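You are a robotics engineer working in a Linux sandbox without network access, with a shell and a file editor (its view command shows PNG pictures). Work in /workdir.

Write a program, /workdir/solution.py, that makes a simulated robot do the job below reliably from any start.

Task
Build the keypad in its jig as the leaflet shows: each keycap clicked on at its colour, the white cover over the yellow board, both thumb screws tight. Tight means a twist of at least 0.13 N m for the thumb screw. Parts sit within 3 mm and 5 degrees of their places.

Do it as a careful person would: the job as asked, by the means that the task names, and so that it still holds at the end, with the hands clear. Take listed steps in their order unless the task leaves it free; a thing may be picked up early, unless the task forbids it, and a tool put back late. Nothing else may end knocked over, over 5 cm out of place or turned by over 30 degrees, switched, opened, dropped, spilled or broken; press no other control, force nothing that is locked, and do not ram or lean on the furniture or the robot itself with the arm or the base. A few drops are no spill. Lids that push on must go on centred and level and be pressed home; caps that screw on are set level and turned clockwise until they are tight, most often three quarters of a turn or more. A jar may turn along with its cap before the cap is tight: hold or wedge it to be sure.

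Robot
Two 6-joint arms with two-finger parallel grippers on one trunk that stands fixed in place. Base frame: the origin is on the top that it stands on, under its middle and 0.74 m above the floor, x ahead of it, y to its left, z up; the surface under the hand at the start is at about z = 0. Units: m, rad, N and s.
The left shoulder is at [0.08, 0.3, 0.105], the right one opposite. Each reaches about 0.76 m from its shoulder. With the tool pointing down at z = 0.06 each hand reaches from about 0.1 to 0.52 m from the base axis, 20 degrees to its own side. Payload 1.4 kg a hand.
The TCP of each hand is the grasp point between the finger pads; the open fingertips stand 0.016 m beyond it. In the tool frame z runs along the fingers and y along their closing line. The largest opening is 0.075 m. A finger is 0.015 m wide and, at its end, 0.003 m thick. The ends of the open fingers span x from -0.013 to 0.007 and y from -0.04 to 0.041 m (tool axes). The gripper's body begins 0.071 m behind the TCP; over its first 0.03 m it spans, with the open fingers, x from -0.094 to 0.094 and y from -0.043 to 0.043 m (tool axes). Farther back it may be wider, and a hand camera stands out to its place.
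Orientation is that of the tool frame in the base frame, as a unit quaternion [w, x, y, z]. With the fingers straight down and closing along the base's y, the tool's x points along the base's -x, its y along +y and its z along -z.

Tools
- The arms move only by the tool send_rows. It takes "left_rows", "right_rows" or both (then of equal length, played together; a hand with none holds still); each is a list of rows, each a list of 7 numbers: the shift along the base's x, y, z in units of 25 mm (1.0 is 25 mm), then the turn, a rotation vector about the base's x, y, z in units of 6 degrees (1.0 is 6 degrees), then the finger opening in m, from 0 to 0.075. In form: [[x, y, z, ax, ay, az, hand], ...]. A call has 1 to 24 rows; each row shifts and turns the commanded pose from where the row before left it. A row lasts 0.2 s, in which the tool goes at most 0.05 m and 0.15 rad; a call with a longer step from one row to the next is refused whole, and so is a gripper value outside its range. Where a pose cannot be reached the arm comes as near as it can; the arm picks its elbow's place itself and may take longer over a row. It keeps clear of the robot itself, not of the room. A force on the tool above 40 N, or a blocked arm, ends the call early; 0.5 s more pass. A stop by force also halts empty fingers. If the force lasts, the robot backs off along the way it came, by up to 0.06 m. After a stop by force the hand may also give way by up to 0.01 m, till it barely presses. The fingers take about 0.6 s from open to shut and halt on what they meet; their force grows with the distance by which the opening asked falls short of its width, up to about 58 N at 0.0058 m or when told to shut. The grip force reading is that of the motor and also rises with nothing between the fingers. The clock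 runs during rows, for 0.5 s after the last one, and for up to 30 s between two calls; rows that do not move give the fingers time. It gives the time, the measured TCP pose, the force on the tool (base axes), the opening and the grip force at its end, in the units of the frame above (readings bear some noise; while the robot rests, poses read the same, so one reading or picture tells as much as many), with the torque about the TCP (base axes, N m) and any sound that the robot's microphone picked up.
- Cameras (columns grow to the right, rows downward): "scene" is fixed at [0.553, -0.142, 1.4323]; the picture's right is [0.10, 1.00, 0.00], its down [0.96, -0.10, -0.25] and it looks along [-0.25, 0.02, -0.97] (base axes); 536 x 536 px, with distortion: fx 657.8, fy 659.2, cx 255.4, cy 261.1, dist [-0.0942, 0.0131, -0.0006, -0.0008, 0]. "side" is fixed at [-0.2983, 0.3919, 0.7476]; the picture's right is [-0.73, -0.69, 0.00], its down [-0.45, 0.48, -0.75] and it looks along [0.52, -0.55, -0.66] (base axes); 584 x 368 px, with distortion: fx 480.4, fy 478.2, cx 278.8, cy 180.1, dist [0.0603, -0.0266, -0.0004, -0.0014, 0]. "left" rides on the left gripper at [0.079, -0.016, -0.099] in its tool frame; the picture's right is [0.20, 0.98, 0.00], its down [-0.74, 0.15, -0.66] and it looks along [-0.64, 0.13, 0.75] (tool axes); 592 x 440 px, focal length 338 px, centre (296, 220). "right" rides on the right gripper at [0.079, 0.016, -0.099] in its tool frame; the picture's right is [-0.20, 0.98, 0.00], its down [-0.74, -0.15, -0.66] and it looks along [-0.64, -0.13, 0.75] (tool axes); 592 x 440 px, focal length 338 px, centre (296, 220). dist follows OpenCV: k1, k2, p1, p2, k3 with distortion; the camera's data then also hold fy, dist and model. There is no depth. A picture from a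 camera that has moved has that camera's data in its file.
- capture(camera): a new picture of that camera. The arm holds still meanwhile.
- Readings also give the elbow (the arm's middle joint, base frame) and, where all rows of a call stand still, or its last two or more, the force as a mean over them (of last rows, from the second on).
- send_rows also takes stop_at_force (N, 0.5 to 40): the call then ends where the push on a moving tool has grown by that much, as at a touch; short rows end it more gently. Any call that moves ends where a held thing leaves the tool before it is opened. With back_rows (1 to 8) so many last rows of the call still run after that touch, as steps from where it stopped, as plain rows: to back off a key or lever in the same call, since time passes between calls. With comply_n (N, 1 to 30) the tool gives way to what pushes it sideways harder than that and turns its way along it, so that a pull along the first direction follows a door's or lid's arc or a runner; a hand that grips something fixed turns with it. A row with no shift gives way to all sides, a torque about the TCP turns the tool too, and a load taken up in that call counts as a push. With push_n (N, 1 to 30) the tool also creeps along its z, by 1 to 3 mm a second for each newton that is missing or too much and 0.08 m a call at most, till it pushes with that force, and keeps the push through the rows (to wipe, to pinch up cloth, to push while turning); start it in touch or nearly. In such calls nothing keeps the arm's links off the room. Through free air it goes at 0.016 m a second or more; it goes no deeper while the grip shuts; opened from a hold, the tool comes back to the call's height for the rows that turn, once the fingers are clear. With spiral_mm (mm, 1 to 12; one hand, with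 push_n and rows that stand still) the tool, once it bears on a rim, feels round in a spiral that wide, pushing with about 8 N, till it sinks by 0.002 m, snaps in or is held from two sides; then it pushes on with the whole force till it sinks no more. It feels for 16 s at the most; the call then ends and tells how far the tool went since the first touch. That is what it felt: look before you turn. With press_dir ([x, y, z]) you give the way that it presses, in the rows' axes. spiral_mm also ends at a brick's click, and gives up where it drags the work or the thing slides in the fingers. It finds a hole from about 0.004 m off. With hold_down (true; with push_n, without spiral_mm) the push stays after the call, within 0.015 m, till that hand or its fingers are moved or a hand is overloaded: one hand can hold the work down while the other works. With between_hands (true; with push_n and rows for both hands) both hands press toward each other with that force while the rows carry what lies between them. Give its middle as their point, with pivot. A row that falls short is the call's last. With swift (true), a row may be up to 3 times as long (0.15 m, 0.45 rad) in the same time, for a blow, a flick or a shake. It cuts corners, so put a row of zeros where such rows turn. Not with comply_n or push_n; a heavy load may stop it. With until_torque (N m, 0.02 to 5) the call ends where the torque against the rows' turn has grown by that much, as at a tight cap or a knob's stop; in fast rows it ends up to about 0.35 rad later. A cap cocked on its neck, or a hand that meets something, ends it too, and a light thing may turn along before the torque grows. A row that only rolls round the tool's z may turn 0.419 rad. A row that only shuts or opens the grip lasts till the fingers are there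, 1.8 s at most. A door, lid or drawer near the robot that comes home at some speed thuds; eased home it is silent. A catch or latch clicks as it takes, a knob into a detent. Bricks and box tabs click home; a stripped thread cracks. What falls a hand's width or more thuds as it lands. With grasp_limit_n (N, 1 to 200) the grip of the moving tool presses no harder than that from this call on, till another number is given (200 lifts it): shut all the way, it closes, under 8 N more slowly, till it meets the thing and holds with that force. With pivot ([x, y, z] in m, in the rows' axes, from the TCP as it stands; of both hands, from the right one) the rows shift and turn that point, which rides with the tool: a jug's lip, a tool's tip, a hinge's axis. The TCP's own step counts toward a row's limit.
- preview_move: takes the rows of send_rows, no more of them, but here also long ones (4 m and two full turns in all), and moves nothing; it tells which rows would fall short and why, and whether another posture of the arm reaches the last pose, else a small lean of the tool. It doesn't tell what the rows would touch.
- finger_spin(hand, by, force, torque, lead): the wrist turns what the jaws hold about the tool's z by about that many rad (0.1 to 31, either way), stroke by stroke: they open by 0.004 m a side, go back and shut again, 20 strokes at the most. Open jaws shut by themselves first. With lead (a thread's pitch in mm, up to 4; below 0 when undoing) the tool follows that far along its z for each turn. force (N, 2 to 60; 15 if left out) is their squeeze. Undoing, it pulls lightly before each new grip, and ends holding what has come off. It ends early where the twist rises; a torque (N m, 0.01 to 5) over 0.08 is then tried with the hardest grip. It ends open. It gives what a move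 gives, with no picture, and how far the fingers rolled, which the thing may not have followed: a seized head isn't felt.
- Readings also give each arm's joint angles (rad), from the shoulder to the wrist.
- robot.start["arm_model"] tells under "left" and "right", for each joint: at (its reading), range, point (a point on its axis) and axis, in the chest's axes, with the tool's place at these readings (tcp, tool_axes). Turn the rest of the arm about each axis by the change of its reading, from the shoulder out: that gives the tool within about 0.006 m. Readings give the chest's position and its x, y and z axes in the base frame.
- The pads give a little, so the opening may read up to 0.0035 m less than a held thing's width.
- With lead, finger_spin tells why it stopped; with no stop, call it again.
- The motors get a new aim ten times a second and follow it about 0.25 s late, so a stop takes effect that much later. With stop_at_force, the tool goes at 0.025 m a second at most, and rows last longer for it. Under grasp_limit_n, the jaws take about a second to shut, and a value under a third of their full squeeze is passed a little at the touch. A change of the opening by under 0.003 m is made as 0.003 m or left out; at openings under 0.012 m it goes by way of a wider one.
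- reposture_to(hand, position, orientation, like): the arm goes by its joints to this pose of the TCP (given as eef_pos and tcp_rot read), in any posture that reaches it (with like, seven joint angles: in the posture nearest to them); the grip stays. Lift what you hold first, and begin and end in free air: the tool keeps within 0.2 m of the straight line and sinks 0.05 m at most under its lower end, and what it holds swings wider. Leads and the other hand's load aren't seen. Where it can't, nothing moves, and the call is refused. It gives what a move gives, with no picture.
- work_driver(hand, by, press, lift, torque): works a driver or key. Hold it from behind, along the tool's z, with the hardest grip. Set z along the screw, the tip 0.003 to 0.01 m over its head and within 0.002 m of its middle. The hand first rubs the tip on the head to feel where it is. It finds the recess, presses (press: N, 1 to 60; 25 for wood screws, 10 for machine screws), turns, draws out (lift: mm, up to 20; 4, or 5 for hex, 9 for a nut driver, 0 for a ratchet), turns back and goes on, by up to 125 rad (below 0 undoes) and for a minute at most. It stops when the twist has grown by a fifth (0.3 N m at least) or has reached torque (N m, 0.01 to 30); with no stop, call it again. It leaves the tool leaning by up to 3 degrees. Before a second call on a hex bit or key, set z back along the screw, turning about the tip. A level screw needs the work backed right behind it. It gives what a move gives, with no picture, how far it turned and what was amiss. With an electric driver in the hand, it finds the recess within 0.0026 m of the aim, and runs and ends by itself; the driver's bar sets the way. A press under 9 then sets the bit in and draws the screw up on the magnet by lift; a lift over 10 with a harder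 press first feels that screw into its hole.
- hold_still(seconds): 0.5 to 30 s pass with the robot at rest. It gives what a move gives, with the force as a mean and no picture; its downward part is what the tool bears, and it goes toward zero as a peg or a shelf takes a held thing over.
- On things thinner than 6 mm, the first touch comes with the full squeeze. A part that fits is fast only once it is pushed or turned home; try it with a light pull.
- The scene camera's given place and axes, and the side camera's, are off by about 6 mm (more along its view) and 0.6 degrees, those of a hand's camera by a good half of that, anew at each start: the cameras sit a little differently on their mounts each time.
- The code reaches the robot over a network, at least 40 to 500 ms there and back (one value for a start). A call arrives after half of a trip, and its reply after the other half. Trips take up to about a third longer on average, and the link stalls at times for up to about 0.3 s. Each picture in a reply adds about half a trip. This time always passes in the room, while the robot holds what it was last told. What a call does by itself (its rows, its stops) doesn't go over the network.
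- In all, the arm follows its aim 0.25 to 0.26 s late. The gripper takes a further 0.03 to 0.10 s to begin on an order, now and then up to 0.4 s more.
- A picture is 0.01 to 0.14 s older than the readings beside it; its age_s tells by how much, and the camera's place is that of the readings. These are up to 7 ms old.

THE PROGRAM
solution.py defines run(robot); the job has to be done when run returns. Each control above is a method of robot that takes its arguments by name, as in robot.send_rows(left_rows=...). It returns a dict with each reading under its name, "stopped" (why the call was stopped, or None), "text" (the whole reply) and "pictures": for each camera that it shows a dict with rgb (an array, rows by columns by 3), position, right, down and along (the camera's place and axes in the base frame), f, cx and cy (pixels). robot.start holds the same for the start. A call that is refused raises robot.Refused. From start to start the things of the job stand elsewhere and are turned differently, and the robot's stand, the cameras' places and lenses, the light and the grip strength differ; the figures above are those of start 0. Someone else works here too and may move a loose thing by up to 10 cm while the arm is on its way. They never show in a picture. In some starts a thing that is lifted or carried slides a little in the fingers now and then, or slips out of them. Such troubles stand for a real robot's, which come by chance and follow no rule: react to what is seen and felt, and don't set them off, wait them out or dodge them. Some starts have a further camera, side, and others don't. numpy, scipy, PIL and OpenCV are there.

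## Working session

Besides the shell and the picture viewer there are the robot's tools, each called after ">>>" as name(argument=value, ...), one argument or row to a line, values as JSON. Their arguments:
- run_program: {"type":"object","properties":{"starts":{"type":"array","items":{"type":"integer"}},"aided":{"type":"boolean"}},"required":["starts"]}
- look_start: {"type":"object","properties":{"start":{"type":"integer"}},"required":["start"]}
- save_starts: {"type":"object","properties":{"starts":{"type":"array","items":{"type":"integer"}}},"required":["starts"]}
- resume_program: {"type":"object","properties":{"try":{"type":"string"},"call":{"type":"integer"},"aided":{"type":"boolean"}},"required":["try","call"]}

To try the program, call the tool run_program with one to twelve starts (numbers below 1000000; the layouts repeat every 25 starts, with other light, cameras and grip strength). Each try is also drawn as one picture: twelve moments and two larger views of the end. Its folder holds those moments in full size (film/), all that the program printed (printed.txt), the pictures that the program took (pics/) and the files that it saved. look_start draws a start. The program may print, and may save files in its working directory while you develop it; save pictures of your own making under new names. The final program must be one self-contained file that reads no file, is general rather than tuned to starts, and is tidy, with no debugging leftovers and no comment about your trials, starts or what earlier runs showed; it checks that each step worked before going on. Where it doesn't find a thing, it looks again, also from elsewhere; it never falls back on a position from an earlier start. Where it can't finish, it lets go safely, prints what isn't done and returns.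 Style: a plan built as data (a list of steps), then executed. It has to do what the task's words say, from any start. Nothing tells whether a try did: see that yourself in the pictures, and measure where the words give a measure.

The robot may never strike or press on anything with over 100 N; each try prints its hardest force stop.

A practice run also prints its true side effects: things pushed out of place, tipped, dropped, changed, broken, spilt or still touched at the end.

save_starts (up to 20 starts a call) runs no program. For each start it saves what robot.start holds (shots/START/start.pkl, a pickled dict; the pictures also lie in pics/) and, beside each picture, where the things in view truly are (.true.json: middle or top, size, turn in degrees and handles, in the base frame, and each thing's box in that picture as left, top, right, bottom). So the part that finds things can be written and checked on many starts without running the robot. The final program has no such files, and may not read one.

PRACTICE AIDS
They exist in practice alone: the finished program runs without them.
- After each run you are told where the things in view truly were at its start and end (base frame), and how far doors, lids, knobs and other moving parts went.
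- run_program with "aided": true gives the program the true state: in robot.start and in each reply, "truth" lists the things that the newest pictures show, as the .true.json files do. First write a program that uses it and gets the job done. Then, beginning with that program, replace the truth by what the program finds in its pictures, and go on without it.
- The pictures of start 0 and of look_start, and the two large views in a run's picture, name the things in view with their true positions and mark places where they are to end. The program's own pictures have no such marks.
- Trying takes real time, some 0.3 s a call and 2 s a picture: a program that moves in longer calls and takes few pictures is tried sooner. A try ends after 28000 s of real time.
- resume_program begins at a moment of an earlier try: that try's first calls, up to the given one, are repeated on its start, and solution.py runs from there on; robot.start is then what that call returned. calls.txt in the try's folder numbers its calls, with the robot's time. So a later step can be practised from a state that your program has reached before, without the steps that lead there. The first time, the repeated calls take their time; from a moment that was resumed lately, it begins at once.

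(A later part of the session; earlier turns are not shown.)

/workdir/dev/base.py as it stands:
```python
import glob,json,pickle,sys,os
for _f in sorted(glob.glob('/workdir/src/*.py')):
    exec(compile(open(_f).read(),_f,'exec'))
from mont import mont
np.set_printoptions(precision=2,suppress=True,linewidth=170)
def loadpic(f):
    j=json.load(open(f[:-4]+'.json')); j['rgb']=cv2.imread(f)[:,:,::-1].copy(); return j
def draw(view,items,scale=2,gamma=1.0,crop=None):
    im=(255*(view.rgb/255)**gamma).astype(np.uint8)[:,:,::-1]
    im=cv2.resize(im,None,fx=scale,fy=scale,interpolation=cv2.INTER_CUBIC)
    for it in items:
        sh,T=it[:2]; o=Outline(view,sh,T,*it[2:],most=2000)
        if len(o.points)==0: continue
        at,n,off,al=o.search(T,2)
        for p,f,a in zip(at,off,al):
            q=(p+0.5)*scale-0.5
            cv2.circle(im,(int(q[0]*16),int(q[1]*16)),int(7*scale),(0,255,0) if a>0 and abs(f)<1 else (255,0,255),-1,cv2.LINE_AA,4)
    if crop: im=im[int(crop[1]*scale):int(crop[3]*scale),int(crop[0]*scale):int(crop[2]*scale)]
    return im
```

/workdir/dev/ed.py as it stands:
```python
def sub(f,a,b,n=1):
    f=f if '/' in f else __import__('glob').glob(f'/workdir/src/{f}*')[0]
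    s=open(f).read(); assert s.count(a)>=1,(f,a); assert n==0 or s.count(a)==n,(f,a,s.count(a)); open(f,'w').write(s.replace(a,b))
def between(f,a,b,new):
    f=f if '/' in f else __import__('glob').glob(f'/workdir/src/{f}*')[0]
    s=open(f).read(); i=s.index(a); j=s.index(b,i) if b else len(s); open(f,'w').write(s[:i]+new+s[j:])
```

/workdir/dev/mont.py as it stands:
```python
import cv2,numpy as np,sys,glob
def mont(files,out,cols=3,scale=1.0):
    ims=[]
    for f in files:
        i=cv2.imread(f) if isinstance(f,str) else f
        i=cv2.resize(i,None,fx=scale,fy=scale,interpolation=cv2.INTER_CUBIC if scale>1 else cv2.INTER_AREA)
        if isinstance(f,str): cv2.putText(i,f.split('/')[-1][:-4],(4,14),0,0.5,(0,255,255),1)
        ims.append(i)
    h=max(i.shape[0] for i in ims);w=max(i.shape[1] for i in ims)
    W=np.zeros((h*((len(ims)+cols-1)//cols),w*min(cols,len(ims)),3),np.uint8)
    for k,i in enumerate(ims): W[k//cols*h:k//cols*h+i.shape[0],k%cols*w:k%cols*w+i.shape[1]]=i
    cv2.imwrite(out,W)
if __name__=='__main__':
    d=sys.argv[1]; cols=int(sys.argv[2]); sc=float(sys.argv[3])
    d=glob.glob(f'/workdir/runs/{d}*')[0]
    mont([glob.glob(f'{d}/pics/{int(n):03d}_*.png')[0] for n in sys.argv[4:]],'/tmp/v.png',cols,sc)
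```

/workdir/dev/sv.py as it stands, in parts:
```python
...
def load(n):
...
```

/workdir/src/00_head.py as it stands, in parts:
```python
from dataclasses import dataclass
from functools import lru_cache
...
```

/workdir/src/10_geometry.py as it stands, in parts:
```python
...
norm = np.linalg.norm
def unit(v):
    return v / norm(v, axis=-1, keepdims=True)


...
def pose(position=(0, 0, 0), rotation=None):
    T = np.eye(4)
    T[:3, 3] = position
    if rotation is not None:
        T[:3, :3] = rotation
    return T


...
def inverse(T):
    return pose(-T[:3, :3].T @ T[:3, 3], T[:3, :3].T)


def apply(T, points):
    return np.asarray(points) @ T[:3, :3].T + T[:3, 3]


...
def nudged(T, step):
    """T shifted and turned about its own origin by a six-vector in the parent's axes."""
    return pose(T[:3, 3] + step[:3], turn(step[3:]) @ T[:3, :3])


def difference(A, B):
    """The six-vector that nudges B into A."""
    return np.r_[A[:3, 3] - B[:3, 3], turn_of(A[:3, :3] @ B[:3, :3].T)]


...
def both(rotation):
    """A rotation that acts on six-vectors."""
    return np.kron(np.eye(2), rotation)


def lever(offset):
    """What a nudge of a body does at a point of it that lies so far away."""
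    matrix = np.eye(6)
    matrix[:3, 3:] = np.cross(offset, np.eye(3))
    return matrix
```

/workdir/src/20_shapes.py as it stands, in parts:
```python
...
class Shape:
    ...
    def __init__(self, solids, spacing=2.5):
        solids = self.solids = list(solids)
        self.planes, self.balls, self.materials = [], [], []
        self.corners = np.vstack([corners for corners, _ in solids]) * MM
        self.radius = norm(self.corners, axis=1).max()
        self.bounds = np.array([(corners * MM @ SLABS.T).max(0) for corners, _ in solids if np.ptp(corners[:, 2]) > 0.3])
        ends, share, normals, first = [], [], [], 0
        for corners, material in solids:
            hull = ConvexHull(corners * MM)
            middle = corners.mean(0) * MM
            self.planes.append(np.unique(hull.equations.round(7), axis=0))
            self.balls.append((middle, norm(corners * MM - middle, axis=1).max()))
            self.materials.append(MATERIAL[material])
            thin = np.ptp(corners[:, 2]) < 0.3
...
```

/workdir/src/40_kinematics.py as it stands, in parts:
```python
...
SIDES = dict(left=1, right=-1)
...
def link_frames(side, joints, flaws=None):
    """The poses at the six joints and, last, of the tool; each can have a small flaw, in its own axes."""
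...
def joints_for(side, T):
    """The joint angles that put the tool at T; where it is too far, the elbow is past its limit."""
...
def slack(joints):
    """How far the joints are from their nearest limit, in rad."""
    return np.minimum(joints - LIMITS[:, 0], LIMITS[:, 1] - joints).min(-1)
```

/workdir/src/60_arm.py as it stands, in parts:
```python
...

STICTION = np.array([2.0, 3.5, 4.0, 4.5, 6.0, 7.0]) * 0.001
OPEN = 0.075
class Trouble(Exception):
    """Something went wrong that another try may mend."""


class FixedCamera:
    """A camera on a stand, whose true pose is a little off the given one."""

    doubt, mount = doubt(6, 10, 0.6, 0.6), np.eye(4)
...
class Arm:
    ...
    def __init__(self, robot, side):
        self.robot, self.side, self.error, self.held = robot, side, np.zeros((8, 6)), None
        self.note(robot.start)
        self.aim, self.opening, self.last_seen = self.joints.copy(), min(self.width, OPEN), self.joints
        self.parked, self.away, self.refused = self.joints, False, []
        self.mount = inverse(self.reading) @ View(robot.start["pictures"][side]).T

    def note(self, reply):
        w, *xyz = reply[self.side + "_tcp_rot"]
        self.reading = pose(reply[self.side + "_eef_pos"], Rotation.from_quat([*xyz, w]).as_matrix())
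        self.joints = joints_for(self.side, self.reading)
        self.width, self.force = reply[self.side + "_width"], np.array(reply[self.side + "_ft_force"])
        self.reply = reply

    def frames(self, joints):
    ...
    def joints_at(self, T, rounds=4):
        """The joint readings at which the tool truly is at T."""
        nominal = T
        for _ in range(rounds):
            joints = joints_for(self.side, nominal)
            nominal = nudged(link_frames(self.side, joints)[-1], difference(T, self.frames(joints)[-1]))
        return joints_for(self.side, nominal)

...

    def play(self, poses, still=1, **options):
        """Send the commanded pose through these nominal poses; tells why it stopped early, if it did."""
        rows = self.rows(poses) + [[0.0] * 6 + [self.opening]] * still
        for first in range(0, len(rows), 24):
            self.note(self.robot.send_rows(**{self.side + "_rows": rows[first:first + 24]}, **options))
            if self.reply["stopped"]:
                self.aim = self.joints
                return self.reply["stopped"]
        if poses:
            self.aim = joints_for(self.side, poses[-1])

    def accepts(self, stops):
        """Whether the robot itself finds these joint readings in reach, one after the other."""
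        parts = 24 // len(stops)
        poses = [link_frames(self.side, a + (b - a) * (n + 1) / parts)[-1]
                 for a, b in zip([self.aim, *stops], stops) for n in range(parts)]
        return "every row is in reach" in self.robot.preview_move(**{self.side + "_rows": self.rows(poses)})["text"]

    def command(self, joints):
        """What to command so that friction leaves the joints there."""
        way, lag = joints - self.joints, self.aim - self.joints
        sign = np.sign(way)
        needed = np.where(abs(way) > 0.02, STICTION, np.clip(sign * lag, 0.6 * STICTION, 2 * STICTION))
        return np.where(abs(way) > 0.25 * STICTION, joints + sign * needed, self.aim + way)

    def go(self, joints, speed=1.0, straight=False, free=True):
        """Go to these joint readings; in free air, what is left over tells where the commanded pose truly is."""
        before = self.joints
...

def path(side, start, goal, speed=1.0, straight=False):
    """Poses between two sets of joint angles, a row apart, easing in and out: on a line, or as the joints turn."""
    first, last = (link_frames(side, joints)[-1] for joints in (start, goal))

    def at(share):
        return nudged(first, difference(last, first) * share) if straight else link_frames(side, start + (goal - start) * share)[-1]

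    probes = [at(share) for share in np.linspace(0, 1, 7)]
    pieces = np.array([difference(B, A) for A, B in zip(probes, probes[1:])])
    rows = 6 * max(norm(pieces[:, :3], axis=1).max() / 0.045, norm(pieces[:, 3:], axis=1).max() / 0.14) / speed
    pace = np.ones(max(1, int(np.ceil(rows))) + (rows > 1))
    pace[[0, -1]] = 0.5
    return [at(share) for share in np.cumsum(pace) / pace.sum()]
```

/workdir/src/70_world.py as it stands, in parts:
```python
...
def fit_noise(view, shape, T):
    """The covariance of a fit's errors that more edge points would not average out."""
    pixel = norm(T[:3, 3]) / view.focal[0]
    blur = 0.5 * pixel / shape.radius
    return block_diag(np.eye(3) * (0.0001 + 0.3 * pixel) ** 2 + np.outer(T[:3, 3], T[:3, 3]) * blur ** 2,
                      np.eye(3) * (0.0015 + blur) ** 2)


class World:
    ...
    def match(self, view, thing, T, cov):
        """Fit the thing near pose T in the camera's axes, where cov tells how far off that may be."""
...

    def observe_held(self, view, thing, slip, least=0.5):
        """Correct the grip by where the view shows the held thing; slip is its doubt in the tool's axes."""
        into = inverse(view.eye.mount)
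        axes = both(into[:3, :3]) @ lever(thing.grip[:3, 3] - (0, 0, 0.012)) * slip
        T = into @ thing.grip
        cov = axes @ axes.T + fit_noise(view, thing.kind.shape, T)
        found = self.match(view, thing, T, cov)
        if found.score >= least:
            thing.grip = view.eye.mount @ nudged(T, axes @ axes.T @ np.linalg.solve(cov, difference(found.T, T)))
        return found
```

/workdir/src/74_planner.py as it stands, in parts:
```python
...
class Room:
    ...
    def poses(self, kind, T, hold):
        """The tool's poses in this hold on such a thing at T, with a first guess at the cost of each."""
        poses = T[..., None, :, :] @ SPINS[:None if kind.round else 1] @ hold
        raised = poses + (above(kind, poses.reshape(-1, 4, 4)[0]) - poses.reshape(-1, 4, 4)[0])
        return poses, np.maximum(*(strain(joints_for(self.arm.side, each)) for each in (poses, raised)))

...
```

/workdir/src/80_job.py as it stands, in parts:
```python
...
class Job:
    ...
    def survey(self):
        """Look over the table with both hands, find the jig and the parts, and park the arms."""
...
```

```bash
cd /workdir && cat > /tmp/a25.py <<'E'
import sys; sys.path.insert(0,'dev')
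from base import *
np.set_printoptions(precision=2,suppress=True,linewidth=200)
R=[];C=[];X=[]
for f in sorted(glob.glob('runs/02[12]*/survey.pkl')):
    start,log=pickle.load(open(f,'rb'))
    for side in SIDES:
        rows=[]
        for h,rep,p,tr in log:
            if h!=side: continue
            w,*xyz=rep[h+'_tcp_rot']; T=pose(rep[h+'_eef_pos'],Rotation.from_quat([*xyz,w]).as_matrix())
            q=np.delete(rep[h+'_joint angles'],2)
            axes=np.array([p['right'],p['down'],p['along']],float).T; Cm=pose(p['position'],Rotation.from_matrix(axes).as_matrix())
            rows.append((T,q,Cm,np.array(rep[h+'_elbow'])))
            X.append((joints_for(h,T),q))
        if f.endswith('start30/survey.pkl') and side=='left':
            for T,q,Cm,e in rows: print(q,joints_for(side,T)); 
            print(p['position'],p['right'])
        M=[inverse(T)@Cm for T,q,Cm,e in rows]
        d=np.array([difference(m,M[0]) for m in M]); C.append(d-d.mean(0))
C=np.vstack(C); print('cam vs reading',C.std(0)*1e3)
a,b=np.array(X).transpose(1,0,2)
A=np.c_[b,np.ones(len(b))]; co=np.linalg.lstsq(A,a,rcond=None)[0]; print(co.round(3)); print('res',(a-A@co).std(0)*1e3)
E
python3 /tmp/a25.py
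```

```text
[-0.18 -0.31  1.99  1.46  1.57 -0.01] [ 0.19 -0.31  1.99  1.46  0.    0.01]
[ 0.45 -0.31  1.98  1.47  1.57 -0.01] [-0.45 -0.31  1.98  1.47 -0.    0.01]
[ 0.96 -0.31  1.99  1.47  1.57  0.  ] [-0.96 -0.31  1.99  1.47  0.   -0.  ]
[ 1.43 -0.31  1.99  1.46  1.57 -0.01] [-1.43 -0.32  1.99  1.46  0.    0.01]
[ 0.96 -0.07  2.07  1.4   1.58  0.01] [-0.96 -0.07  2.07  1.4  -0.01 -0.01]
[-0.01 -0.07  2.07  1.39  1.57 -0.  ] [ 0.01 -0.08  2.07  1.39 -0.    0.  ]
[-0.96 -0.08  2.08  1.39  1.57  0.  ] [ 0.96 -0.08  2.07  1.39  0.   -0.  ]
[-0.34  0.11  1.61  1.42  1.57 -0.02] [ 0.34  0.11  1.61  1.42 -0.    0.02]
[ 0.26  0.1   1.61  1.43  1.57 -0.  ] [-0.26  0.11  1.61  1.43  0.    0.  ]
[0.88 0.12 1.6  1.42 1.57 0.01] [-0.88  0.12  1.6   1.42  0.   -0.01]
[-0.88 -0.31  1.99  1.47  1.58  0.01] [ 0.88 -0.31  1.99  1.46 -0.01 -0.01]
[-0.07 -0.36  0.88] [ 0.85 -0.53  0.  ]
cam vs reading [0.44 0.38 0.25 1.37 1.44 1.71]
[[-0.11  0.   -0.    0.    0.   -0.  ]
 [-0.92  1.   -0.    0.   -0.   -0.01]
 [-0.49 -0.    1.    0.   -0.   -0.  ]
 [-3.45  0.   -0.01  1.01 -0.03 -0.05]
 [-3.71  0.02 -0.01  0.01 -0.03  0.01]
 [-5.16  0.   -0.    0.    0.   -0.12]
 [11.65 -0.03  0.03 -0.02  0.1   0.06]]
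res [749.6    0.96   0.86   0.89   5.7    8.47]
```

```bash
cd /workdir && cat > /tmp/a26.py <<'E'
import sys; sys.path.insert(0,'dev')
from base import *
np.set_printoptions(precision=1,suppress=True,linewidth=200)
R=pickle.load(open('runs/023_start3/rec.pkl','rb'))
def tip(s,q): return apply(link_frames(s,q)[-1],[(0,0,0.016)])[0]
k=0
for r in R:
    if r['n']==0 and k<34: k+=1; print(r['call'],{a:b for a,b in r['o'].items() if a!='press_dir'},(tip(r['side'],r['q'])-tip(r['side'],r['q0']))*1e3,(r['q']-r['q0'])*1e3,r['F'])
# autocorrelation of the residual in experiment 024
for f in sorted(glob.glob('runs/024_*/D.pkl')):
    D=pickle.load(open(f,'rb'))[1:]
    q0,c0,q,c=(np.array([d[k] for d in D]) for k in (1,2,3,4))
    S=np.array([1.5,4.5,2.5,7,7.5,9])*1e-3
    P=q0+(c-q0)-np.clip(c-q0,-S,S)
    e=np.array([tip('left',a)-tip('left',b) for a,b in zip(q,P)])*1e3; e-=e.mean(0)
    print(e.std(0).round(2).tolist(),[np.round([(e[k:,i]*e[:-k,i]).mean()/e[:,i].var() for k in (1,2,3)],2).tolist() for i in range(3)])
E
python3 /tmp/a26.py; cat runs/023_start3/log.txt | sed -n 30,140p | cut -c1-220
```

```text
33 {} [-0.8  0.8  0.1] [ 1.  -8.1  6.8 -2.8  0.3 -1.9] [ 1.9 -0.5  0. ]
53 {'push_n': 12} [-0.1  0.1 -0.4] [-1.6 -2.5  5.1 -5.5 -3.3 -3.2] [ 2.3 -1.7 12.2]
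55 {} [-0.1  0.2 -2.2] [ 0.5  2.6  5.9 -8.4  0.  -1. ] [-0.4 -0.3  0.7]
67 {} [-0.1  0.2 -0.1] [ 0.5  0.5 -0.1 -0.3 -0.1  2.2] [ 0.8 -0.1 -1. ]
82 {'push_n': 6} [ 0.   0.1 -0.1] [-0.2 -2.4  3.  -3.4 -0.8 -0.2] [-0.5  0.3  5. ]
84 {} [-0.3 -0.3 -0.1] [ 0.4  3.2 -2.9  3.2  2.5  1.9] [0.  1.2 0.4]
97 {} [-0.3 -0.2  0.1] [-0.7 -2.6  3.8 -3.1  0.5  1.2] [ 1.2 -3.   4.6]
109 {'push_n': 15} [-1.4  0.4 -3.6] [ -1.2   0.1  15.1 -13.1  -1.9   2.7] [ 1.4  0.  15.9]
111 {'push_n': 15, 'spiral_mm': 3} [-0.8  0.8  1.2] [ 1.1 -2.7 -0.9  5.7 -0.2  7.2] [-0.4 -1.2  7.6]
133 {'push_n': 15} [ 1.1 -0.1 -6.7] [ -0.2   0.7  24.  -34.6  -0.9  -0.3] [ 1.4  0.1 14.9]
135 {} [-1.   0.2 -4.7] [ -0.9   3.3  15.7 -16.8  -1.7  -1. ] [0.4 0.  0.8]
149 {} [-0.1  0.5 -0. ] [ 2.4  0.2 -0.2  0.  -0.  -1.5] [0.5 0.4 0.5]
157 {} [ 0.7  1.4 -1.6] [ -0.   -1.1   6.5 -14.1   2.1   1.1] [ 0.1  1.2 -0.8]
169 {} [ 0.3 -0.1  0. ] [ 2.2  1.  -1.1  0.6  2.7  2.3] [-0.5 -0.6  0.2]
184 {'push_n': 15} [-1.  -0.1 -2.7] [ -1.8  -2.7  14.2 -13.2  -2.2  -1.9] [ 0.2  0.1 14.5]
186 {'push_n': 15, 'spiral_mm': 3} [-1.1  1.3  0.9] [ 1.1  1.1 -3.6  8.8 -1.6 13.1] [-0.7 -1.   4.4]
208 {'push_n': 15} [ 1.2 -0.1 -5.4] [  0.2  -0.6  20.3 -29.8   0.2   0.1] [ 1.6  0.4 16.8]
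210 {} [-1.2  0.1 -4.4] [ 0.1 13.9  2.6 -2.4  0.5  0.2] [0.1 0.2 1.6]
224 {} [-0.3 -0.3  0.2] [-1.7  0.1 -1.   0.8  0.   0.1] [ 1.2 -0.8  0.1]
249 {'push_n': 15} [-0.4  0.5 -1.5] [-1.3 -0.3  6.8 -6.5 -3.9 -1.4] [ 1.7 -1.2 17.6]
251 {} [ 1.5 -0.6 -4. ] [  2.3   8.1   5.5 -15.6   3.9   1.7] [-0.2  0.7  0.8]
263 {} [0.2 0.1 0. ] [ 1.4  1.1 -1.8  1.5  2.9  1.2] [ 0.3 -1.9 -0.1]
281 {'push_n': 15} [-0.2  0.2 -2.5] [  0.9  -0.7  10.9 -12.7   1.5   2.9] [-2.6  0.8 15.8]
283 {'push_n': 15, 'spiral_mm': 3} [ 2.4 -0.4 -3.6] [ -1.7   1.3  12.  -25.   -3.4   2.5] [-0.4  0.6  3.6]
285 {} [-0.2  0.2  0.1] [-0.6 -0.5  0.2  0.9 -2.  -0.5] [1.3 0.2 0.5]
297 {} [-0.2 -0.2 -0. ] [-1.  -1.2  1.7 -2.1 -1.1 -1.1] [ 0.5 -0.5  1.1]
317 {'push_n': 15} [-0.9  0.4 -5. ] [ -0.4  -0.8  21.  -22.2  -0.4   1.5] [ 1.3 -1.4 16.3]
319 {} [ 1.1  0.4 -4.4] [  2.6   7.5   8.  -15.4  -0.1   0.7] [-0.6 -0.3  0.3]
332 {} [ 0.   0.7 -0.7] [ 3.9  2.7 -1.1 -0.6  3.8  1.7] [-1.1  0.2  0.6]
340 {} [-0.3  1.1 -0.4] [ 2.  -0.2  1.  -5.1  0.9  1.9] [ 0.5  0.8 -0.5]
352 {} [ 0.2  0.1 -0.1] [ 0.6 -0.   0.5 -0.4 -0.   0.6] [ 0.1 -2.  -0.6]
367 {'push_n': 15} [-0.9 -1.2 -2.4] [ -0.2  -1.1  12.  -12.5   8.    2.1] [ 0.2  1.9 15. ]
369 {'push_n': 15, 'spiral_mm': 3} [-0.4  1.3  0.8] [ 2.6  1.6 -4.4  6.7  1.  14.8] [-1.1 -0.1  6.6]
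391 {'push_n': 15} [-1.3 -1.8 -1.5] [ -0.5  -4.   12.3 -10.9  10.   -2.4] [ 0.6  1.3 14.5]
[0.72, 0.69, 0.63] [[0.27, 0.35, 0.23], [0.2, 0.18, 0.06], [-0.06, 0.14, 0.12]]
[0.84, 0.77, 0.76] [[0.24, 0.35, 0.22], [0.29, 0.24, 0.32], [0.01, 0.16, 0.16]]
[0.8, 0.68, 0.85] [[0.4, 0.29, 0.16], [0.16, 0.17, 0.15], [0.11, 0.2, 0.16]]
  38    look case* 0.89 jig 0.85 off [ 0.7  0.4 35.5][-0.2  0.1  0.5] F [-1.   1.  -1.4]
  43    look case* 0.72 jig 0.98 off [ 0.4  1.1 12.5][-0.1 -0.1 -0.2] F [ 0.2 -0.5 -1.6]
  48    look case* 0.76 jig 0.97 off [-0.4  0.3 12.8][-0.   0.1  0.1] F [-0.7  0.2 -1.4]
  52    before push [-1.1  0.6  0.2][ 0.4  0.2 -0. [1.8 0.4 6.1]
  54    look case* 0.60 jig 0.98 off [-0.7  1.1  0.5][-0.2 -0.1 -0.2] F [ 2.3 -1.7 12.2]
  57    look jig 0.95 case 0.58 [344.2 175.8 8.6 yaw -90.0 tilt 0.3]
  57 CK cpu 2 clock 97.7
  57 STEP set the board onto its pins
  57  pick board [246.4 455.5 13.0 yaw -118.8 tilt 0.0] left cost 0.5 lean -0
  60    look board 0.85 [246.5 457.0 13.0 yaw -118.7 tilt 0.0]
  62    look board 0.82 [246.5 457.2 13.0 yaw -118.7 tilt 0.0]
  69    look board* 0.89 [248.8 458.1 50.6 yaw -118.9 tilt 0.5]
  69    grip [ 2.3 -0.7  0.3][-0.1  0.2  0.3] 0.0447
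  69  put board [344.2 175.8 25.9 yaw -90.0 tilt 0.0] 6 cost 1.6
  72    look board* 0.87 jig 0.80 case 0.97 off [-0.8  0.2 35.9][-0.4 -0.3 -0.1] F [-1.3  0.2 -1.8]
  77    look board* 0.89 jig 0.87 case 0.65 off [0.2 0.4 9.9][-0.  -0.1  0.2] F [ 1.3 -0.1 -0.8]
  81    before push [-0.7  0.  -0.1][-0.   0.   0. [-0.2  0.1  3.5]
  83    look board* 0.90 jig 0.89 case 0.67 off [-0.4 -0.6  0.3][ 0.1 -0.1  0.1] F [-0.5  0.3  5. ]
  86    look jig 0.77 case 0.68 board 0.91 [343.8 175.3 26.4 yaw -89.9 tilt 0.0]
  86 CK cpu 1 clock 139.7
  86 STEP click on a red keycap
  86  pick red keycap [366.8 -12.2 0.0 yaw 0.0 tilt 0.0] left cost 0.1 lean 0
  90    look jig 0.61 case 0.71 screw 0.96 thumb 0.78 red k 1.00 orang 0.81 [365.7 -11.1 -0.0 yaw 0.0 tilt 0.0]
  92    look jig 0.59 case 0.49 screw 0.96 thumb 0.00 green 1.00 red k 0.94 orang 0.83 [365.9 -11.0 -0.1 yaw 0.0 tilt 0.0]
  99    look red k* 1.00 jig 0.64 case 0.61 screw 0.96 thumb 0.77 orang 1.00 [368.3 -14.5 38.2 yaw -0.1 tilt 1.0]
  99    grip [0.5 1.6 2.5][ 0.3 -0.6 -0.2] 0.0134
  99  put red keycap [331.1 249.3 31.5 yaw -89.9 tilt 0.0] 15 cost 0.0
 102    look red k* 0.63 jig 0.84 case 0.74 board 0.83 off [ 0.5 -0.7 22.6][0.2 0.3 0. ] F [ 1.2 -0.6  0.3]
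 104    look red k* 0.74 jig 0.86 case 0.67 board 0.80 off [ 0.1 -0.5  6.4][0.1 0.2 0. ] F [-0.1 -0.2  0.7]
 108    before push [-0.2  0.5  3.1][  -0.1    0.1 [ 0.1 -0.3  1.2]
 110    look red k* 0.00 red k* 0.00 jig 0.86 case 0.60 board 0.81 off [-1.5  1.2  0.2][0.2 0.1 0. ] F [ 1.4  0.  15.9]
 110    before push [-1.5  1.2  0.2][  -0.1    0.2 [ 1.4  0.  15.9]
 111    call send_rows {'the left tool went since the first touch': [-0.0008, 0.0001, 0.0002]}
 112    look red k* 0.00 red k* 0.18 jig 0.86 case 0.85 board 0.82 off [-2.9  1.8  1. ][0.2 0.3 0. ] F [-0.4 -1.2  7.6]
 118    look red k* 0.82 jig 0.84 case 0.75 board 0.79 off [3.1 0.2 5.5][-0.4 -0.9  0. ] F [ 0.  -0.4 -1.3]
 123    look red k* 0.71 jig 0.86 case 0.71 board 0.80 off [ 1.7 -0.4  6. ][-0.2 -0.5  0. ] F [ 1.3  0.3 -0.9]
 128    look red k* 0.80 jig 0.84 case 0.72 board 0.80 off [ 2.4 -0.5  5.7][-0.3 -0.6  0. ] F [0.  0.1 0.5]
 132    before push [ 0.9 -0.3  2.1][  -0.    -0.2 [-0.4 -1.1  1. ]
 133    call send_rows {'heard': 'snap'}
 134    look red k* 0.00 red k* 0.00 jig 0.82 case 0.56 board 0.81 off [ 2.1 -0.  -4.1][-0.2 -0.7  0. ] F [ 1.4  0.1 14.9]
 137    look jig 0.87 case 0.77 board 0.81 red k 0.30 [333.2 249.3 27.6 yaw 120.1 tilt 0.0]
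 137 CK cpu 2 clock 227.2
 137 STEP click on a red keycap
 137  pick red keycap [290.5 -224.8 -0.0 yaw -0.0 tilt 0.0] right cost 0.0 lean -0
 142    look black 1.00 red k 1.00 green 1.00 [290.6 -225.4 -0.0 yaw 0.0 tilt 0.0]
 144    look screw 0.99 black 1.00 red k 1.00 green 1.00 [290.3 -225.6 -0.0 yaw 0.0 tilt 0.0]
 151    look red k* 1.00 black 1.00 green 1.00 [291.6 -226.4 40.3 yaw -0.2 tilt 0.5]
 151    grip [-1.1  0.6 -1.1][ 0.  -0.2  0.4] 0.0137
 151  put red keycap [130.0 30.0 0.0 yaw -0.0 tilt 0.0] 0.0 cost 0.0
 154    look red k* 1.00 jig 0.61 blue  0.00 off [-0.9  4.2 45.4][0.4 0.3 0. ] F [-0.9 -2.1 -0.2]
 158  pick red keycap [129.6 29.2 -0.5 yaw 60.0 tilt 0.0] left cost 0.0 lean 0
 163    look jig 0.79 green 1.00 red k 1.00 blue  1.00 [129.9 27.9 -0.9 yaw 60.0 tilt 0.0]
 165    look jig 0.72 green 1.00 red k 1.00 blue  1.00 [129.9 27.6 -1.4 yaw 60.0 tilt 0.1]
 171    look red k* 1.00 jig 0.76 green 1.00 [131.6 24.6 41.8 yaw 60.1 tilt 0.9]
 171    grip [ 0.9  0.3 -1.8][-0.  -0.6 -0.1] 0.0137
 171  put red keycap [356.1 249.4 31.7 yaw -89.9 tilt 0.0] 15 cost 0.4
 174    look red k* 0.75 jig 0.87 case 0.71 board 0.85 red k 0.54 off [ 3.4 -1.2 23.6][ 0.2 -0.5  0. ] F [-1.8  0.2  0.1]
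 179    look red k* 0.91 jig 0.86 case 0.74 board 0.83 red k 0.51 off [-0.6  0.4  6. ][ 0.1 -0.3  0. ] F [-1.1  0.7 -0.5]
 183    before push [-0.   0.   1.7][  -0.1   -0.  [ 0.5 -0.3  0.3]
 185    look red k* 0.70 jig 0.87 case 0.79 board 0.87 red k 0.50 off [-1.4 -0.4 -0.1][-0.  -0.1  0. ] F [ 0.2  0.1 14.5]
 185    before push [-1.4 -0.4 -0.1][   0.1   -0.1 [ 0.2  0.1 14.5]
 186    call send_rows {'the left tool went since the first touch': [-0.0008, 0.0, 0.0003]}
 187    look red k* 0.73 jig 0.78 case 0.69 board 0.84 red k 0.51 off [-2.8 -0.   0.6][ 0.1  0.1 -0. ] F [-0.7 -1.   4.4]
 193    look red k* 0.90 jig 0.86 case 0.77 board 0.85 red k 0.45 off [-0.3  2.   5.3][ 0.1 -0.1  0. ] F [ 2.  -0.5 -0.2]
 198    look red k* 0.90 jig 0.85 case 0.75 board 0.84 red k 0.48 off [0.3 1.4 5.7][ 0.1  0.  -0. ] F [ 0.9 -0.2  0.3]
 203    look red k* 0.88 jig 0.86 case 0.73 board 0.84 red k 0.48 off [0.5 0.5 6.2][ 0.  -0.2  0. ] F [ 0.5  0.2 -1.2]
 207    before push [0.5 0.6 0.1][   0.1   -0.1 -1 [-1.1  0.5  0.4]
 208    call send_rows {'heard': 'snap'}
 209    look red k* 1.00 jig 0.86 case 0.80 board 0.84 red k 0.55 off [ 2.3  0.6 -4.1][-0.1 -0.8  0. ] F [ 1.6  0.4 16.8]
 212    look jig 0.84 case 0.72 board 0.83 red k 0.63 red k 0.49 [359.0 250.0 27.7 yaw 135.0 tilt 0.0]
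 212 CK cpu 3 clock 348.5
 212 STEP click on a green keycap
 212  pick green keycap [178.5 81.5 -0.1 yaw 0.0 tilt 0.0] left cost 0.0 lean -0
 217    look jig 0.78 case 0.73 board 0.85 green 1.00 [178.7 81.5 -0.1 yaw 0.0 tilt 0.0]
 219    look jig 0.70 case 0.59 board 0.79 green 1.00 [179.1 81.3 -0.1 yaw 0.0 tilt 0.0]
 226    look green* 1.00 jig 0.74 case 0.74 board 0.84 [180.4 77.3 41.2 yaw 0.1 tilt 1.4]
 226    grip [-0.1 -0.4  0.9][-0.  -0.9 -0.1] 0.0134
 226  put green keycap [331.8 217.5 31.9 yaw -90.1 tilt 0.1] 15 cost 0.1
 229    look green* 0.54 jig 0.80 case 0.74 board 0.80 red k 0.82 red k 0.46 off [ 1.7 -0.5 22.6][-0.1 -0.2 -0. ] F [-2.5  0.9  0. ]
 234    look green* 0.43 green* 0.71 jig 0.76 case 0.70 board 0.76 red k 0.75 red k 0.41 off [-2.   0.5 11.2][ 0.6  1.  -0. ] F [-1.3  0.6  0.3]
 239    look green* 0.67 jig 0.65 case 0.69 board 0.77 red k 0.83 red k 0.47 off [-0.8  1.   6.9][ 0.4  0.4 -0. ] F [ 0.6 -0.1  0.1]
 244    look green* 0.64 jig 0.64 case 0.68 board 0.78 red k 0.79 red k 0.46 off [-0.9 -0.4  7. ][ 0.1  0.2 -0. ] F [-0.7  0.  -0.7]
 248    before push [-1.3 -0.   3.6][  0.2   0.2 1 [0.6 0.5 5.3]
 249    call send_rows {'heard': 'snap'}
 250    look green* 0.49 green* 0.52 jig 0.70 case 0.68 board 0.80 red k 0.78 red k 0.55 off [0.3 0.6 1.1][-2.  -2.1 -0. ] F [ 1.7 -1.2 17.6]
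 253    look jig 0.74 case 0.68 board 0.80 green 0.61 red k 0.78 red k 0.48 [332.4 217.6 32.8 yaw 14.6 tilt 0.0]
 253 CK cpu 2 clock 402.0
 253 STEP click on a green keycap
 253  pick green keycap [293.6 -113.6 0.1 yaw 0.0 tilt 0.0] left cost 0.3 lean -10
 256    look screw 0.91 black 1.00 orang 1.00 green 1.00 [293.6 -113.6 0.1 yaw 0.0 tilt 0.0]
 258    look screw 0.87 black 1.00 orang 1.00 green 1.00 [293.6 -113.6 0.0 yaw 0.0 tilt 0.0]
 265    look green* 1.00 screw 0.91 black 1.00 orang 1.00 [298.9 -118.7 46.6 yaw 0.3 tilt 2.2]
 265    grip [-0.8  0.2  0.1][-0.4 -0.3  0.2] 0.0132
 265  put green keycap [357.7 217.0 32.0 yaw -90.2 tilt 0.1] 15 cost 0.3
 268    look green* 1.00 jig 0.95 case 0.64 board 0.83 green 0.56 red k 0.86 red k 0.58 off [-3.8  0.9 26.3][-0.8 -0.7  0. ] F [ 0.6 -0.8  0.6]
 271    look green* 0.83 jig 0.93 case 0.65 board 0.80 green 0.58 red k 0.88 red k 0.59 off [0.2 1.5 7. ][-0.  -0.3 -0. ] F [-1.9  0.  -0.2]
 276    look green* 0.88 jig 0.92 case 0.74 board 0.82 green 0.53 red k 0.88 red k 0.58 off [-0.5 -0.4  5.9][ 0.1 -0.1 -0. ] F [ 1.4 -0.4 -0.7]
 280    before push [-0.5  0.3  2. ][  0.4   0.1 1 [-0.4 -0.3  0.1]
 282    look green* 0.93 jig 0.94 case 0.72 board 0.81 green 0.62 red k 0.88 red k 0.61 off [-0.2  0.   0.2][-0.  -0.1  0. ] F [-2.6  0.8 15.8]
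 282    before push [-0.2  0.   0.2][ -0.    0.1 1 [-2.6  0.8 15.8]
 283    call send_rows {'stopped': 'stopped in row 5 (left hand): it sank and bears again, or is held from two sides; the commanded pose is now the measured one', 'the left tool went since the first touch': [0.0001, 0.00
 284    look green* 0.81 jig 0.89 case 0.76 board 0.79 green 0.55 red k 0.87 red k 0.65 off [ 2.5  0.3 -3.1][ 0.1 -0.8 -0. ] F [-0.4  0.6  3.6]
 287    look jig 0.92 case 0.73 board 0.82 green 0.56 red k 0.77 green 0.84 red k 0.61 [359.9 217.3 28.6 yaw 59.4 tilt 0.0]
 287 CK cpu 2 clock 448.6
 287 STEP click on a blue keycap
 287  pick blue keycap [185.1 -65.7 0.0 yaw 0.0 tilt 0.0] left cost 0.0 lean 0
 290    look black 1.00 blue  1.00 [184.9 -65.2 0.0 yaw 0.0 tilt 0.0]
 292    look blue  1.00 orang 1.00 [184.9 -65.1 -0.0 yaw 0.0 tilt 0.0]
 299    look blue * 1.00 black 1.00 [188.0 -70.6 39.7 yaw 0.3 tilt 1.6]
 299    grip [0.2 0.3 1.4][-0.  -0.8  0. ] 0.0134
 299  put blue keycap [332.5 185.1 32.1 yaw -90.3 tilt 0.1] 15 cost 0.1
```

```bash
cd /workdir && ls shots/3 shots/3/pics; python3 - <<'E'
import json,glob
t=json.load(open(glob.glob('/workdir/shots/3/pics/*scene*.true.json')[0]))
print(type(t), t.keys() if isinstance(t,dict) else '')
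for x in (t['things'] if isinstance(t,dict) else t): print({k:v for k,v in x.items() if k!='box'})
E
sed -n 140,260p runs/023_start3/log.txt | grep -v look | cut -c1-330
```

```text
shots/3:
pics
start.pkl

shots/3/pics:
000_left.json
000_left.png
000_left.true.json
000_right.json
000_right.png
000_right.true.json
000_scene.json
000_scene.png
000_scene.true.json
000_side.json
000_side.png
000_side.true.json
<class 'dict'> dict_keys(['time_s', 'things'])
{'name': 'grey keypad case', 'centre': [0.234, 0.172, 0.016], 'size': [0.257, 0.056, 0.031], 'yaw': -92.0, 'tilt': 0, 'foot_top_z': [0.0, 0.031]}
{'name': 'yellow keypad board', 'centre': [0.237, 0.449, 0.019], 'size': [0.19, 0.046, 0.012], 'yaw': -119.0, 'tilt': 0, 'foot_top_z': [0.013, 0.025]}
{'name': 'white keypad cover', 'centre': [0.461, 0.549, 0.011], 'size': [0.244, 0.056, 0.023], 'yaw': 32.0, 'tilt': 0, 'foot_top_z': [0.0, 0.023]}
{'name': 'red keycap', 'centre': [0.28, -0.227, 0.008], 'size': [0.015, 0.015, 0.016], 'yaw': -9.0, 'tilt': 0, 'foot_top_z': [0.0, 0.016]}
{'name': 'red keycap', 'centre': [0.356, -0.015, 0.008], 'size': [0.015, 0.015, 0.016], 'yaw': 10.0, 'tilt': 0, 'foot_top_z': [0.0, 0.016]}
{'name': 'green keycap', 'centre': [0.169, 0.076, 0.008], 'size': [0.015, 0.015, 0.016], 'yaw': -54.0, 'tilt': 0, 'foot_top_z': [0.0, 0.016]}
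{'name': 'green keycap', 'centre': [0.284, -0.117, 0.008], 'size': [0.015, 0.015, 0.016], 'yaw': 125.0, 'tilt': 0, 'foot_top_z': [0.0, 0.016]}
{'name': 'blue keycap', 'centre': [0.378, -0.183, 0.008], 'size': [0.015, 0.015, 0.016], 'yaw': 89.0, 'tilt': 0, 'foot_top_z': [0.0, 0.016]}
{'name': 'blue keycap', 'centre': [0.176, -0.071, 0.008], 'size': [0.015, 0.015, 0.016], 'yaw': -88.0, 'tilt': 0, 'foot_top_z': [0.0, 0.016]}
{'name': 'orange keycap', 'centre': [0.392, 0.024, 0.008], 'size': [0.015, 0.015, 0.016], 'yaw': -122.0, 'tilt': 0, 'foot_top_z': [0.0, 0.016]}
{'name': 'orange keycap', 'centre': [0.208, -0.193, 0.008], 'size': [0.015, 0.015, 0.016], 'yaw': 24.0, 'tilt': 0, 'foot_top_z': [0.0, 0.016]}
{'name': 'black keycap', 'centre': [0.231, -0.112, 0.008], 'size': [0.015, 0.015, 0.016], 'yaw': -87.0, 'tilt': 0, 'foot_top_z': [0.0, 0.016]}
{'name': 'black keycap', 'centre': [0.337, -0.261, 0.008], 'size': [0.015, 0.015, 0.016], 'yaw': 104.0, 'tilt': 0, 'foot_top_z': [0.0, 0.016]}
{'name': 'thumb screw', 'centre': [0.509, -0.124, 0.013], 'size': [0.018, 0.018, 0.026], 'yaw': -97.0, 'tilt': 0, 'foot_top_z': [0.0, 0.026]}
{'name': 'thumb screw', 'centre': [0.458, -0.076, 0.013], 'size': [0.018, 0.018, 0.026], 'yaw': -175.0, 'tilt': 0, 'foot_top_z': [0.0, 0.026]}
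{'name': 'leaflet', 'centre': [0.586, 0.165, 0.133], 'size': [0.42, 0.193, 0.265], 'yaw': -89.0, 'tilt': 0, 'foot_top_z': [0.0, 0.265]}
 299  put blue keycap [332.5 185.1 32.1 yaw -90.3 tilt 0.1] 15 cost 0.1
 316    before push [ 0.7 -0.4  1.5][  0.2  -0.2 1 [-0.3  0.   0.1]
 317    call send_rows {'heard': 'snap'}
 321 CK cpu 2 clock 494.8
 321 STEP click on a blue keycap
 321  pick blue keycap [388.4 -179.9 0.0 yaw -0.0 tilt 0.0] right cost 0.0 lean -0
 334    grip [-0.7 -0.1 -0.8][-0.2 -0.7 -0.2] 0.0137
 334  put blue keycap [130.0 0.0 -0.0 yaw -0.0 tilt 0.0] 0.0 cost 0.0
 341  pick blue keycap [129.7 -0.5 0.4 yaw 60.1 tilt 0.0] left cost 0.0 lean 0
 354    grip [ 2.  -1.8 -1.5][ 0.2 -0.5  0. ] 0.0139
 354  put blue keycap [357.6 185.0 32.2 yaw -90.3 tilt 0.1] 15 cost 0.4
 366    before push [-1.7  0.5  1.8][  -0.4   -0.  [0.6 0.1 0.5]
 368    before push [-3.4 -0.7  0.9][  -1.5   -0.4 [ 0.2  1.9 15. ]
 369    call send_rows {'the left tool went since the first touch': [-0.0006, 0.0, 0.0002]}
 390    before push [-1.2  1.8  0.2][  -0.3    0.5 [0.  0.3 2.6]
 392    before push [-2.2  1.3 -0.2][  -0.4   -0.2 [ 0.6  1.3 14.5]
 393    call send_rows {'the left tool went since the first touch': [-0.0008, 0.0, 0.0002]}
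 409    before push [ 1.5 -1.4  0.9][   0.1    0.  [-0.9  0.4  0.2]
 411    before push [ 0.5 -2.   0. ][  -0.2   -0.6 [-0.5  0.3 14.8]
 412    call send_rows {'stopped': 'stopped in row 5 (left hand): it sank and bears again, or is held from two sides; the commanded pose is now the measured one', 'the left tool went since the first touch': [0.002, 0.003, -0.0037], 'heard': 'snap'}
 416 CK cpu 7 clock 666.9
 416 STEP click on a orange keycap
 416  pick orange keycap [403.3 29.3 -0.1 yaw -0.0 tilt 0.0] left cost 0.8 lean -10
 430    grip [2.7 0.2 2.1][-0.1 -0.1  0.1] 0.0132
 430  put orange keycap [332.4 152.9 32.4 yaw -90.3 tilt 0.1] 15 cost 0.0
 442    before push [-0.8 -0.6  3.5][ 0.1 -0.1 59. [-0.3  0.4  0.9]
 443    call send_rows {'heard': 'snap'}
 447  pick orange keycap [328.1 156.6 38.3 yaw -30.4 tilt 0.0] left cost 0.0 lean -0
 459 Traceback (most recent call last):
  File "solution.py", line 1717, in run
    try: getattr(job,skill.__name__)(*args); break
         ~~~~~~~~~~~~~~~~~~~~~~~~~~~^^^^^^^
  File "solution.py", line 1518, in fit
    self.pick(thing, take)
    ~~~~~~~~~^^^^^^^^^^^^^
  File "solution.py", line 1683, in g
    r=f(self,*a,**k)
  File "solution.py", line 1453, in pick
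    raise Trouble(f"the {kind.name} is not seen in the fingers")
<run_path>.Trouble: the orange keycap is not seen in the fingers
```

```bash
cd /workdir
cat > /tmp/e1.py <<'E'
import sys; sys.path.insert(0,'dev')
from ed import *
sub('60','STICTION = np.array([2.0, 3.5, 4.0, 4.5, 6.0, 7.0]) * 0.001','FRICTION = np.array([1.5, 4.5, 2.5, 7.0, 7.5, 9.0]) * 0.001  # How far each joint trails its command.')
sub('60','''    """Something went wrong that another try may mend."""
''','''    """Something went wrong that another try may mend."""


class Refusal(Trouble):
    """A move that the robot cannot make; nothing has moved."""
''')
sub('60','''        self.robot, self.side, self.error, self.held = robot, side, np.zeros((8, 6)), None
''','''        self.robot, self.side, self.error, self.sag = robot, side, np.zeros((8, 6)), np.zeros(6)
        self.held, self.heard = None, ""
''')
sub('60','''        self.reply = reply
''','''        self.reply, self.heard = reply, self.heard + (reply.get("heard") or "")
''')
between('60','    def play(self','    def accepts','''    def play(self, poses, still=1, **options):
        """Send the commanded pose through these nominal poses; tells why it stopped early, if it did."""
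        rows = self.rows(poses) + [[0.0] * 6 + [self.opening]] * still
        self.aim = joints_for(self.side, poses[-1]) if poses else self.aim
        for first in range(0, len(rows), 24):
            self.note(self.robot.send_rows(**{self.side + "_rows": rows[first:first + 24]}, **options))
            stopped = self.reply["stopped"]
            if stopped:
                self.relax()
                break
        if self.held and not self.grips(self.held.kind):
            raise Trouble(f"the {self.held.kind.name} slipped out of the fingers")
        return stopped

    def relax(self):
        """Have the commanded pose be the measured one."""
        self.aim, reply = self.joints, self.reply
        if "commanded pose is now the measured one" not in reply["text"]:
            with suppress(self.robot.Refused):
                self.note(self.robot.reposture_to(hand=self.side, position=reply[self.side + "_eef_pos"],
                                                  orientation=reply[self.side + "_tcp_rot"],
                                                  like=reply[self.side + "_joint angles"]))

    def grips(self, kind):
        return -0.004 < self.width - kind.width < 0.0015

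''')
between('60','    def command(self','def path(','''    def line(self, start, goal, speed, straight=True):
        """The poses to command so that the joints, which trail them, go from start to goal."""
        if slack(goal) < 0:
            raise Trouble(f"the {self.side} arm is at the end of its reach")
        lead = self.sag + FRICTION * np.clip((goal - self.joints) / 0.003, -1, 1)
        return path(self.side, start + lead, goal + lead, speed, straight)

    def go(self, joints, speed=1.0, straight=False):
        """Go to these joint readings through free air."""
        stopped = self.play(self.line(self.joints, joints, speed, straight))
        if stopped:
            raise Trouble(f"the {self.side} arm stopped: {stopped}")
        self.sag += 0.3 * np.clip(joints - self.joints, -0.005, 0.005)

    def move(self, T, speed=0.3):
        self.go(self.joints_at(T), speed, True)

    def lower(self, start, goal, force, speed):
        """Go on the line between two poses, the first of them near, until the tool meets that force; tells if it did."""
        return bool(self.play(self.line(self.joints_at(start), self.joints_at(goal), speed), stop_at_force=force))

    def spin(self, angle):
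        """One clockwise stroke on a screw's head, which ends with open fingers; tells why it stopped early, if it did."""
        self.note(self.robot.finger_spin(hand=self.side, by=float(angle), force=15, torque=0.2, lead=0.8))
        stopped = self.reply["stopped"]
        self.relax()
        return stopped

    def grip(self, opening):
        self.opening = opening
        self.play([], still=2)


''')
sub('60','''max(norm(pieces[:, :3], axis=1).max() / 0.045, norm(pieces[:, 3:], axis=1).max() / 0.14) / speed
    pace = np.ones(max(1, int(np.ceil(rows))) + (rows > 1))''','''max(norm(pieces[:, :3], axis=1).max() / 0.045, norm(pieces[:, 3:], axis=1).max() / 0.14) / speed
    pace = np.ones(int(rows) + 2)''')
sub('00','from dataclasses','from contextlib import suppress\nfrom dataclasses')
sub('20','''        self.radius = norm(self.corners, axis=1).max()
''','''        self.radius, self.span = norm(self.corners, axis=1).max(), norm(self.corners[:, :2], axis=1).max()
''')
sub('70','blur = 0.5 * pixel / shape.radius','blur = 0.5 * pixel / shape.span')
between('70','    def observe_held',None,'''    def observe_held(self, view, thing, slip, least=0.5):
        """Correct the grip by where the view shows the held thing; slip is its doubt along, across and up the pads."""
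        into, up = inverse(view.eye.mount), unit(thing.grip[:3, 2] * (1, 0, 1))
        pads = into[:3, :3] @ np.array([np.cross((0, 1, 0), up), (0, 1, 0), up]).T
        axes = lever(into[:3, :3] @ (thing.grip[:3, 3] - (0, 0, 0.012))) @ both(pads) * slip
        T = into @ thing.grip
        cov = axes @ axes.T + fit_noise(view, thing.kind.shape, T)
        found = self.match(view, thing, T, cov)
        if found.score >= least:
            thing.grip = view.eye.mount @ nudged(T, axes @ axes.T @ np.linalg.solve(cov, difference(found.T, T)))
        return found
''')
E
python3 /tmp/e1.py; grep -n "norm(shape.corners\[:, :2\]" src/*.py
```

```text
src/72_search.py:62:    size = step * int((norm(shape.corners[:, :2], axis=1).max() + rim) / CELL / step + 1)
```

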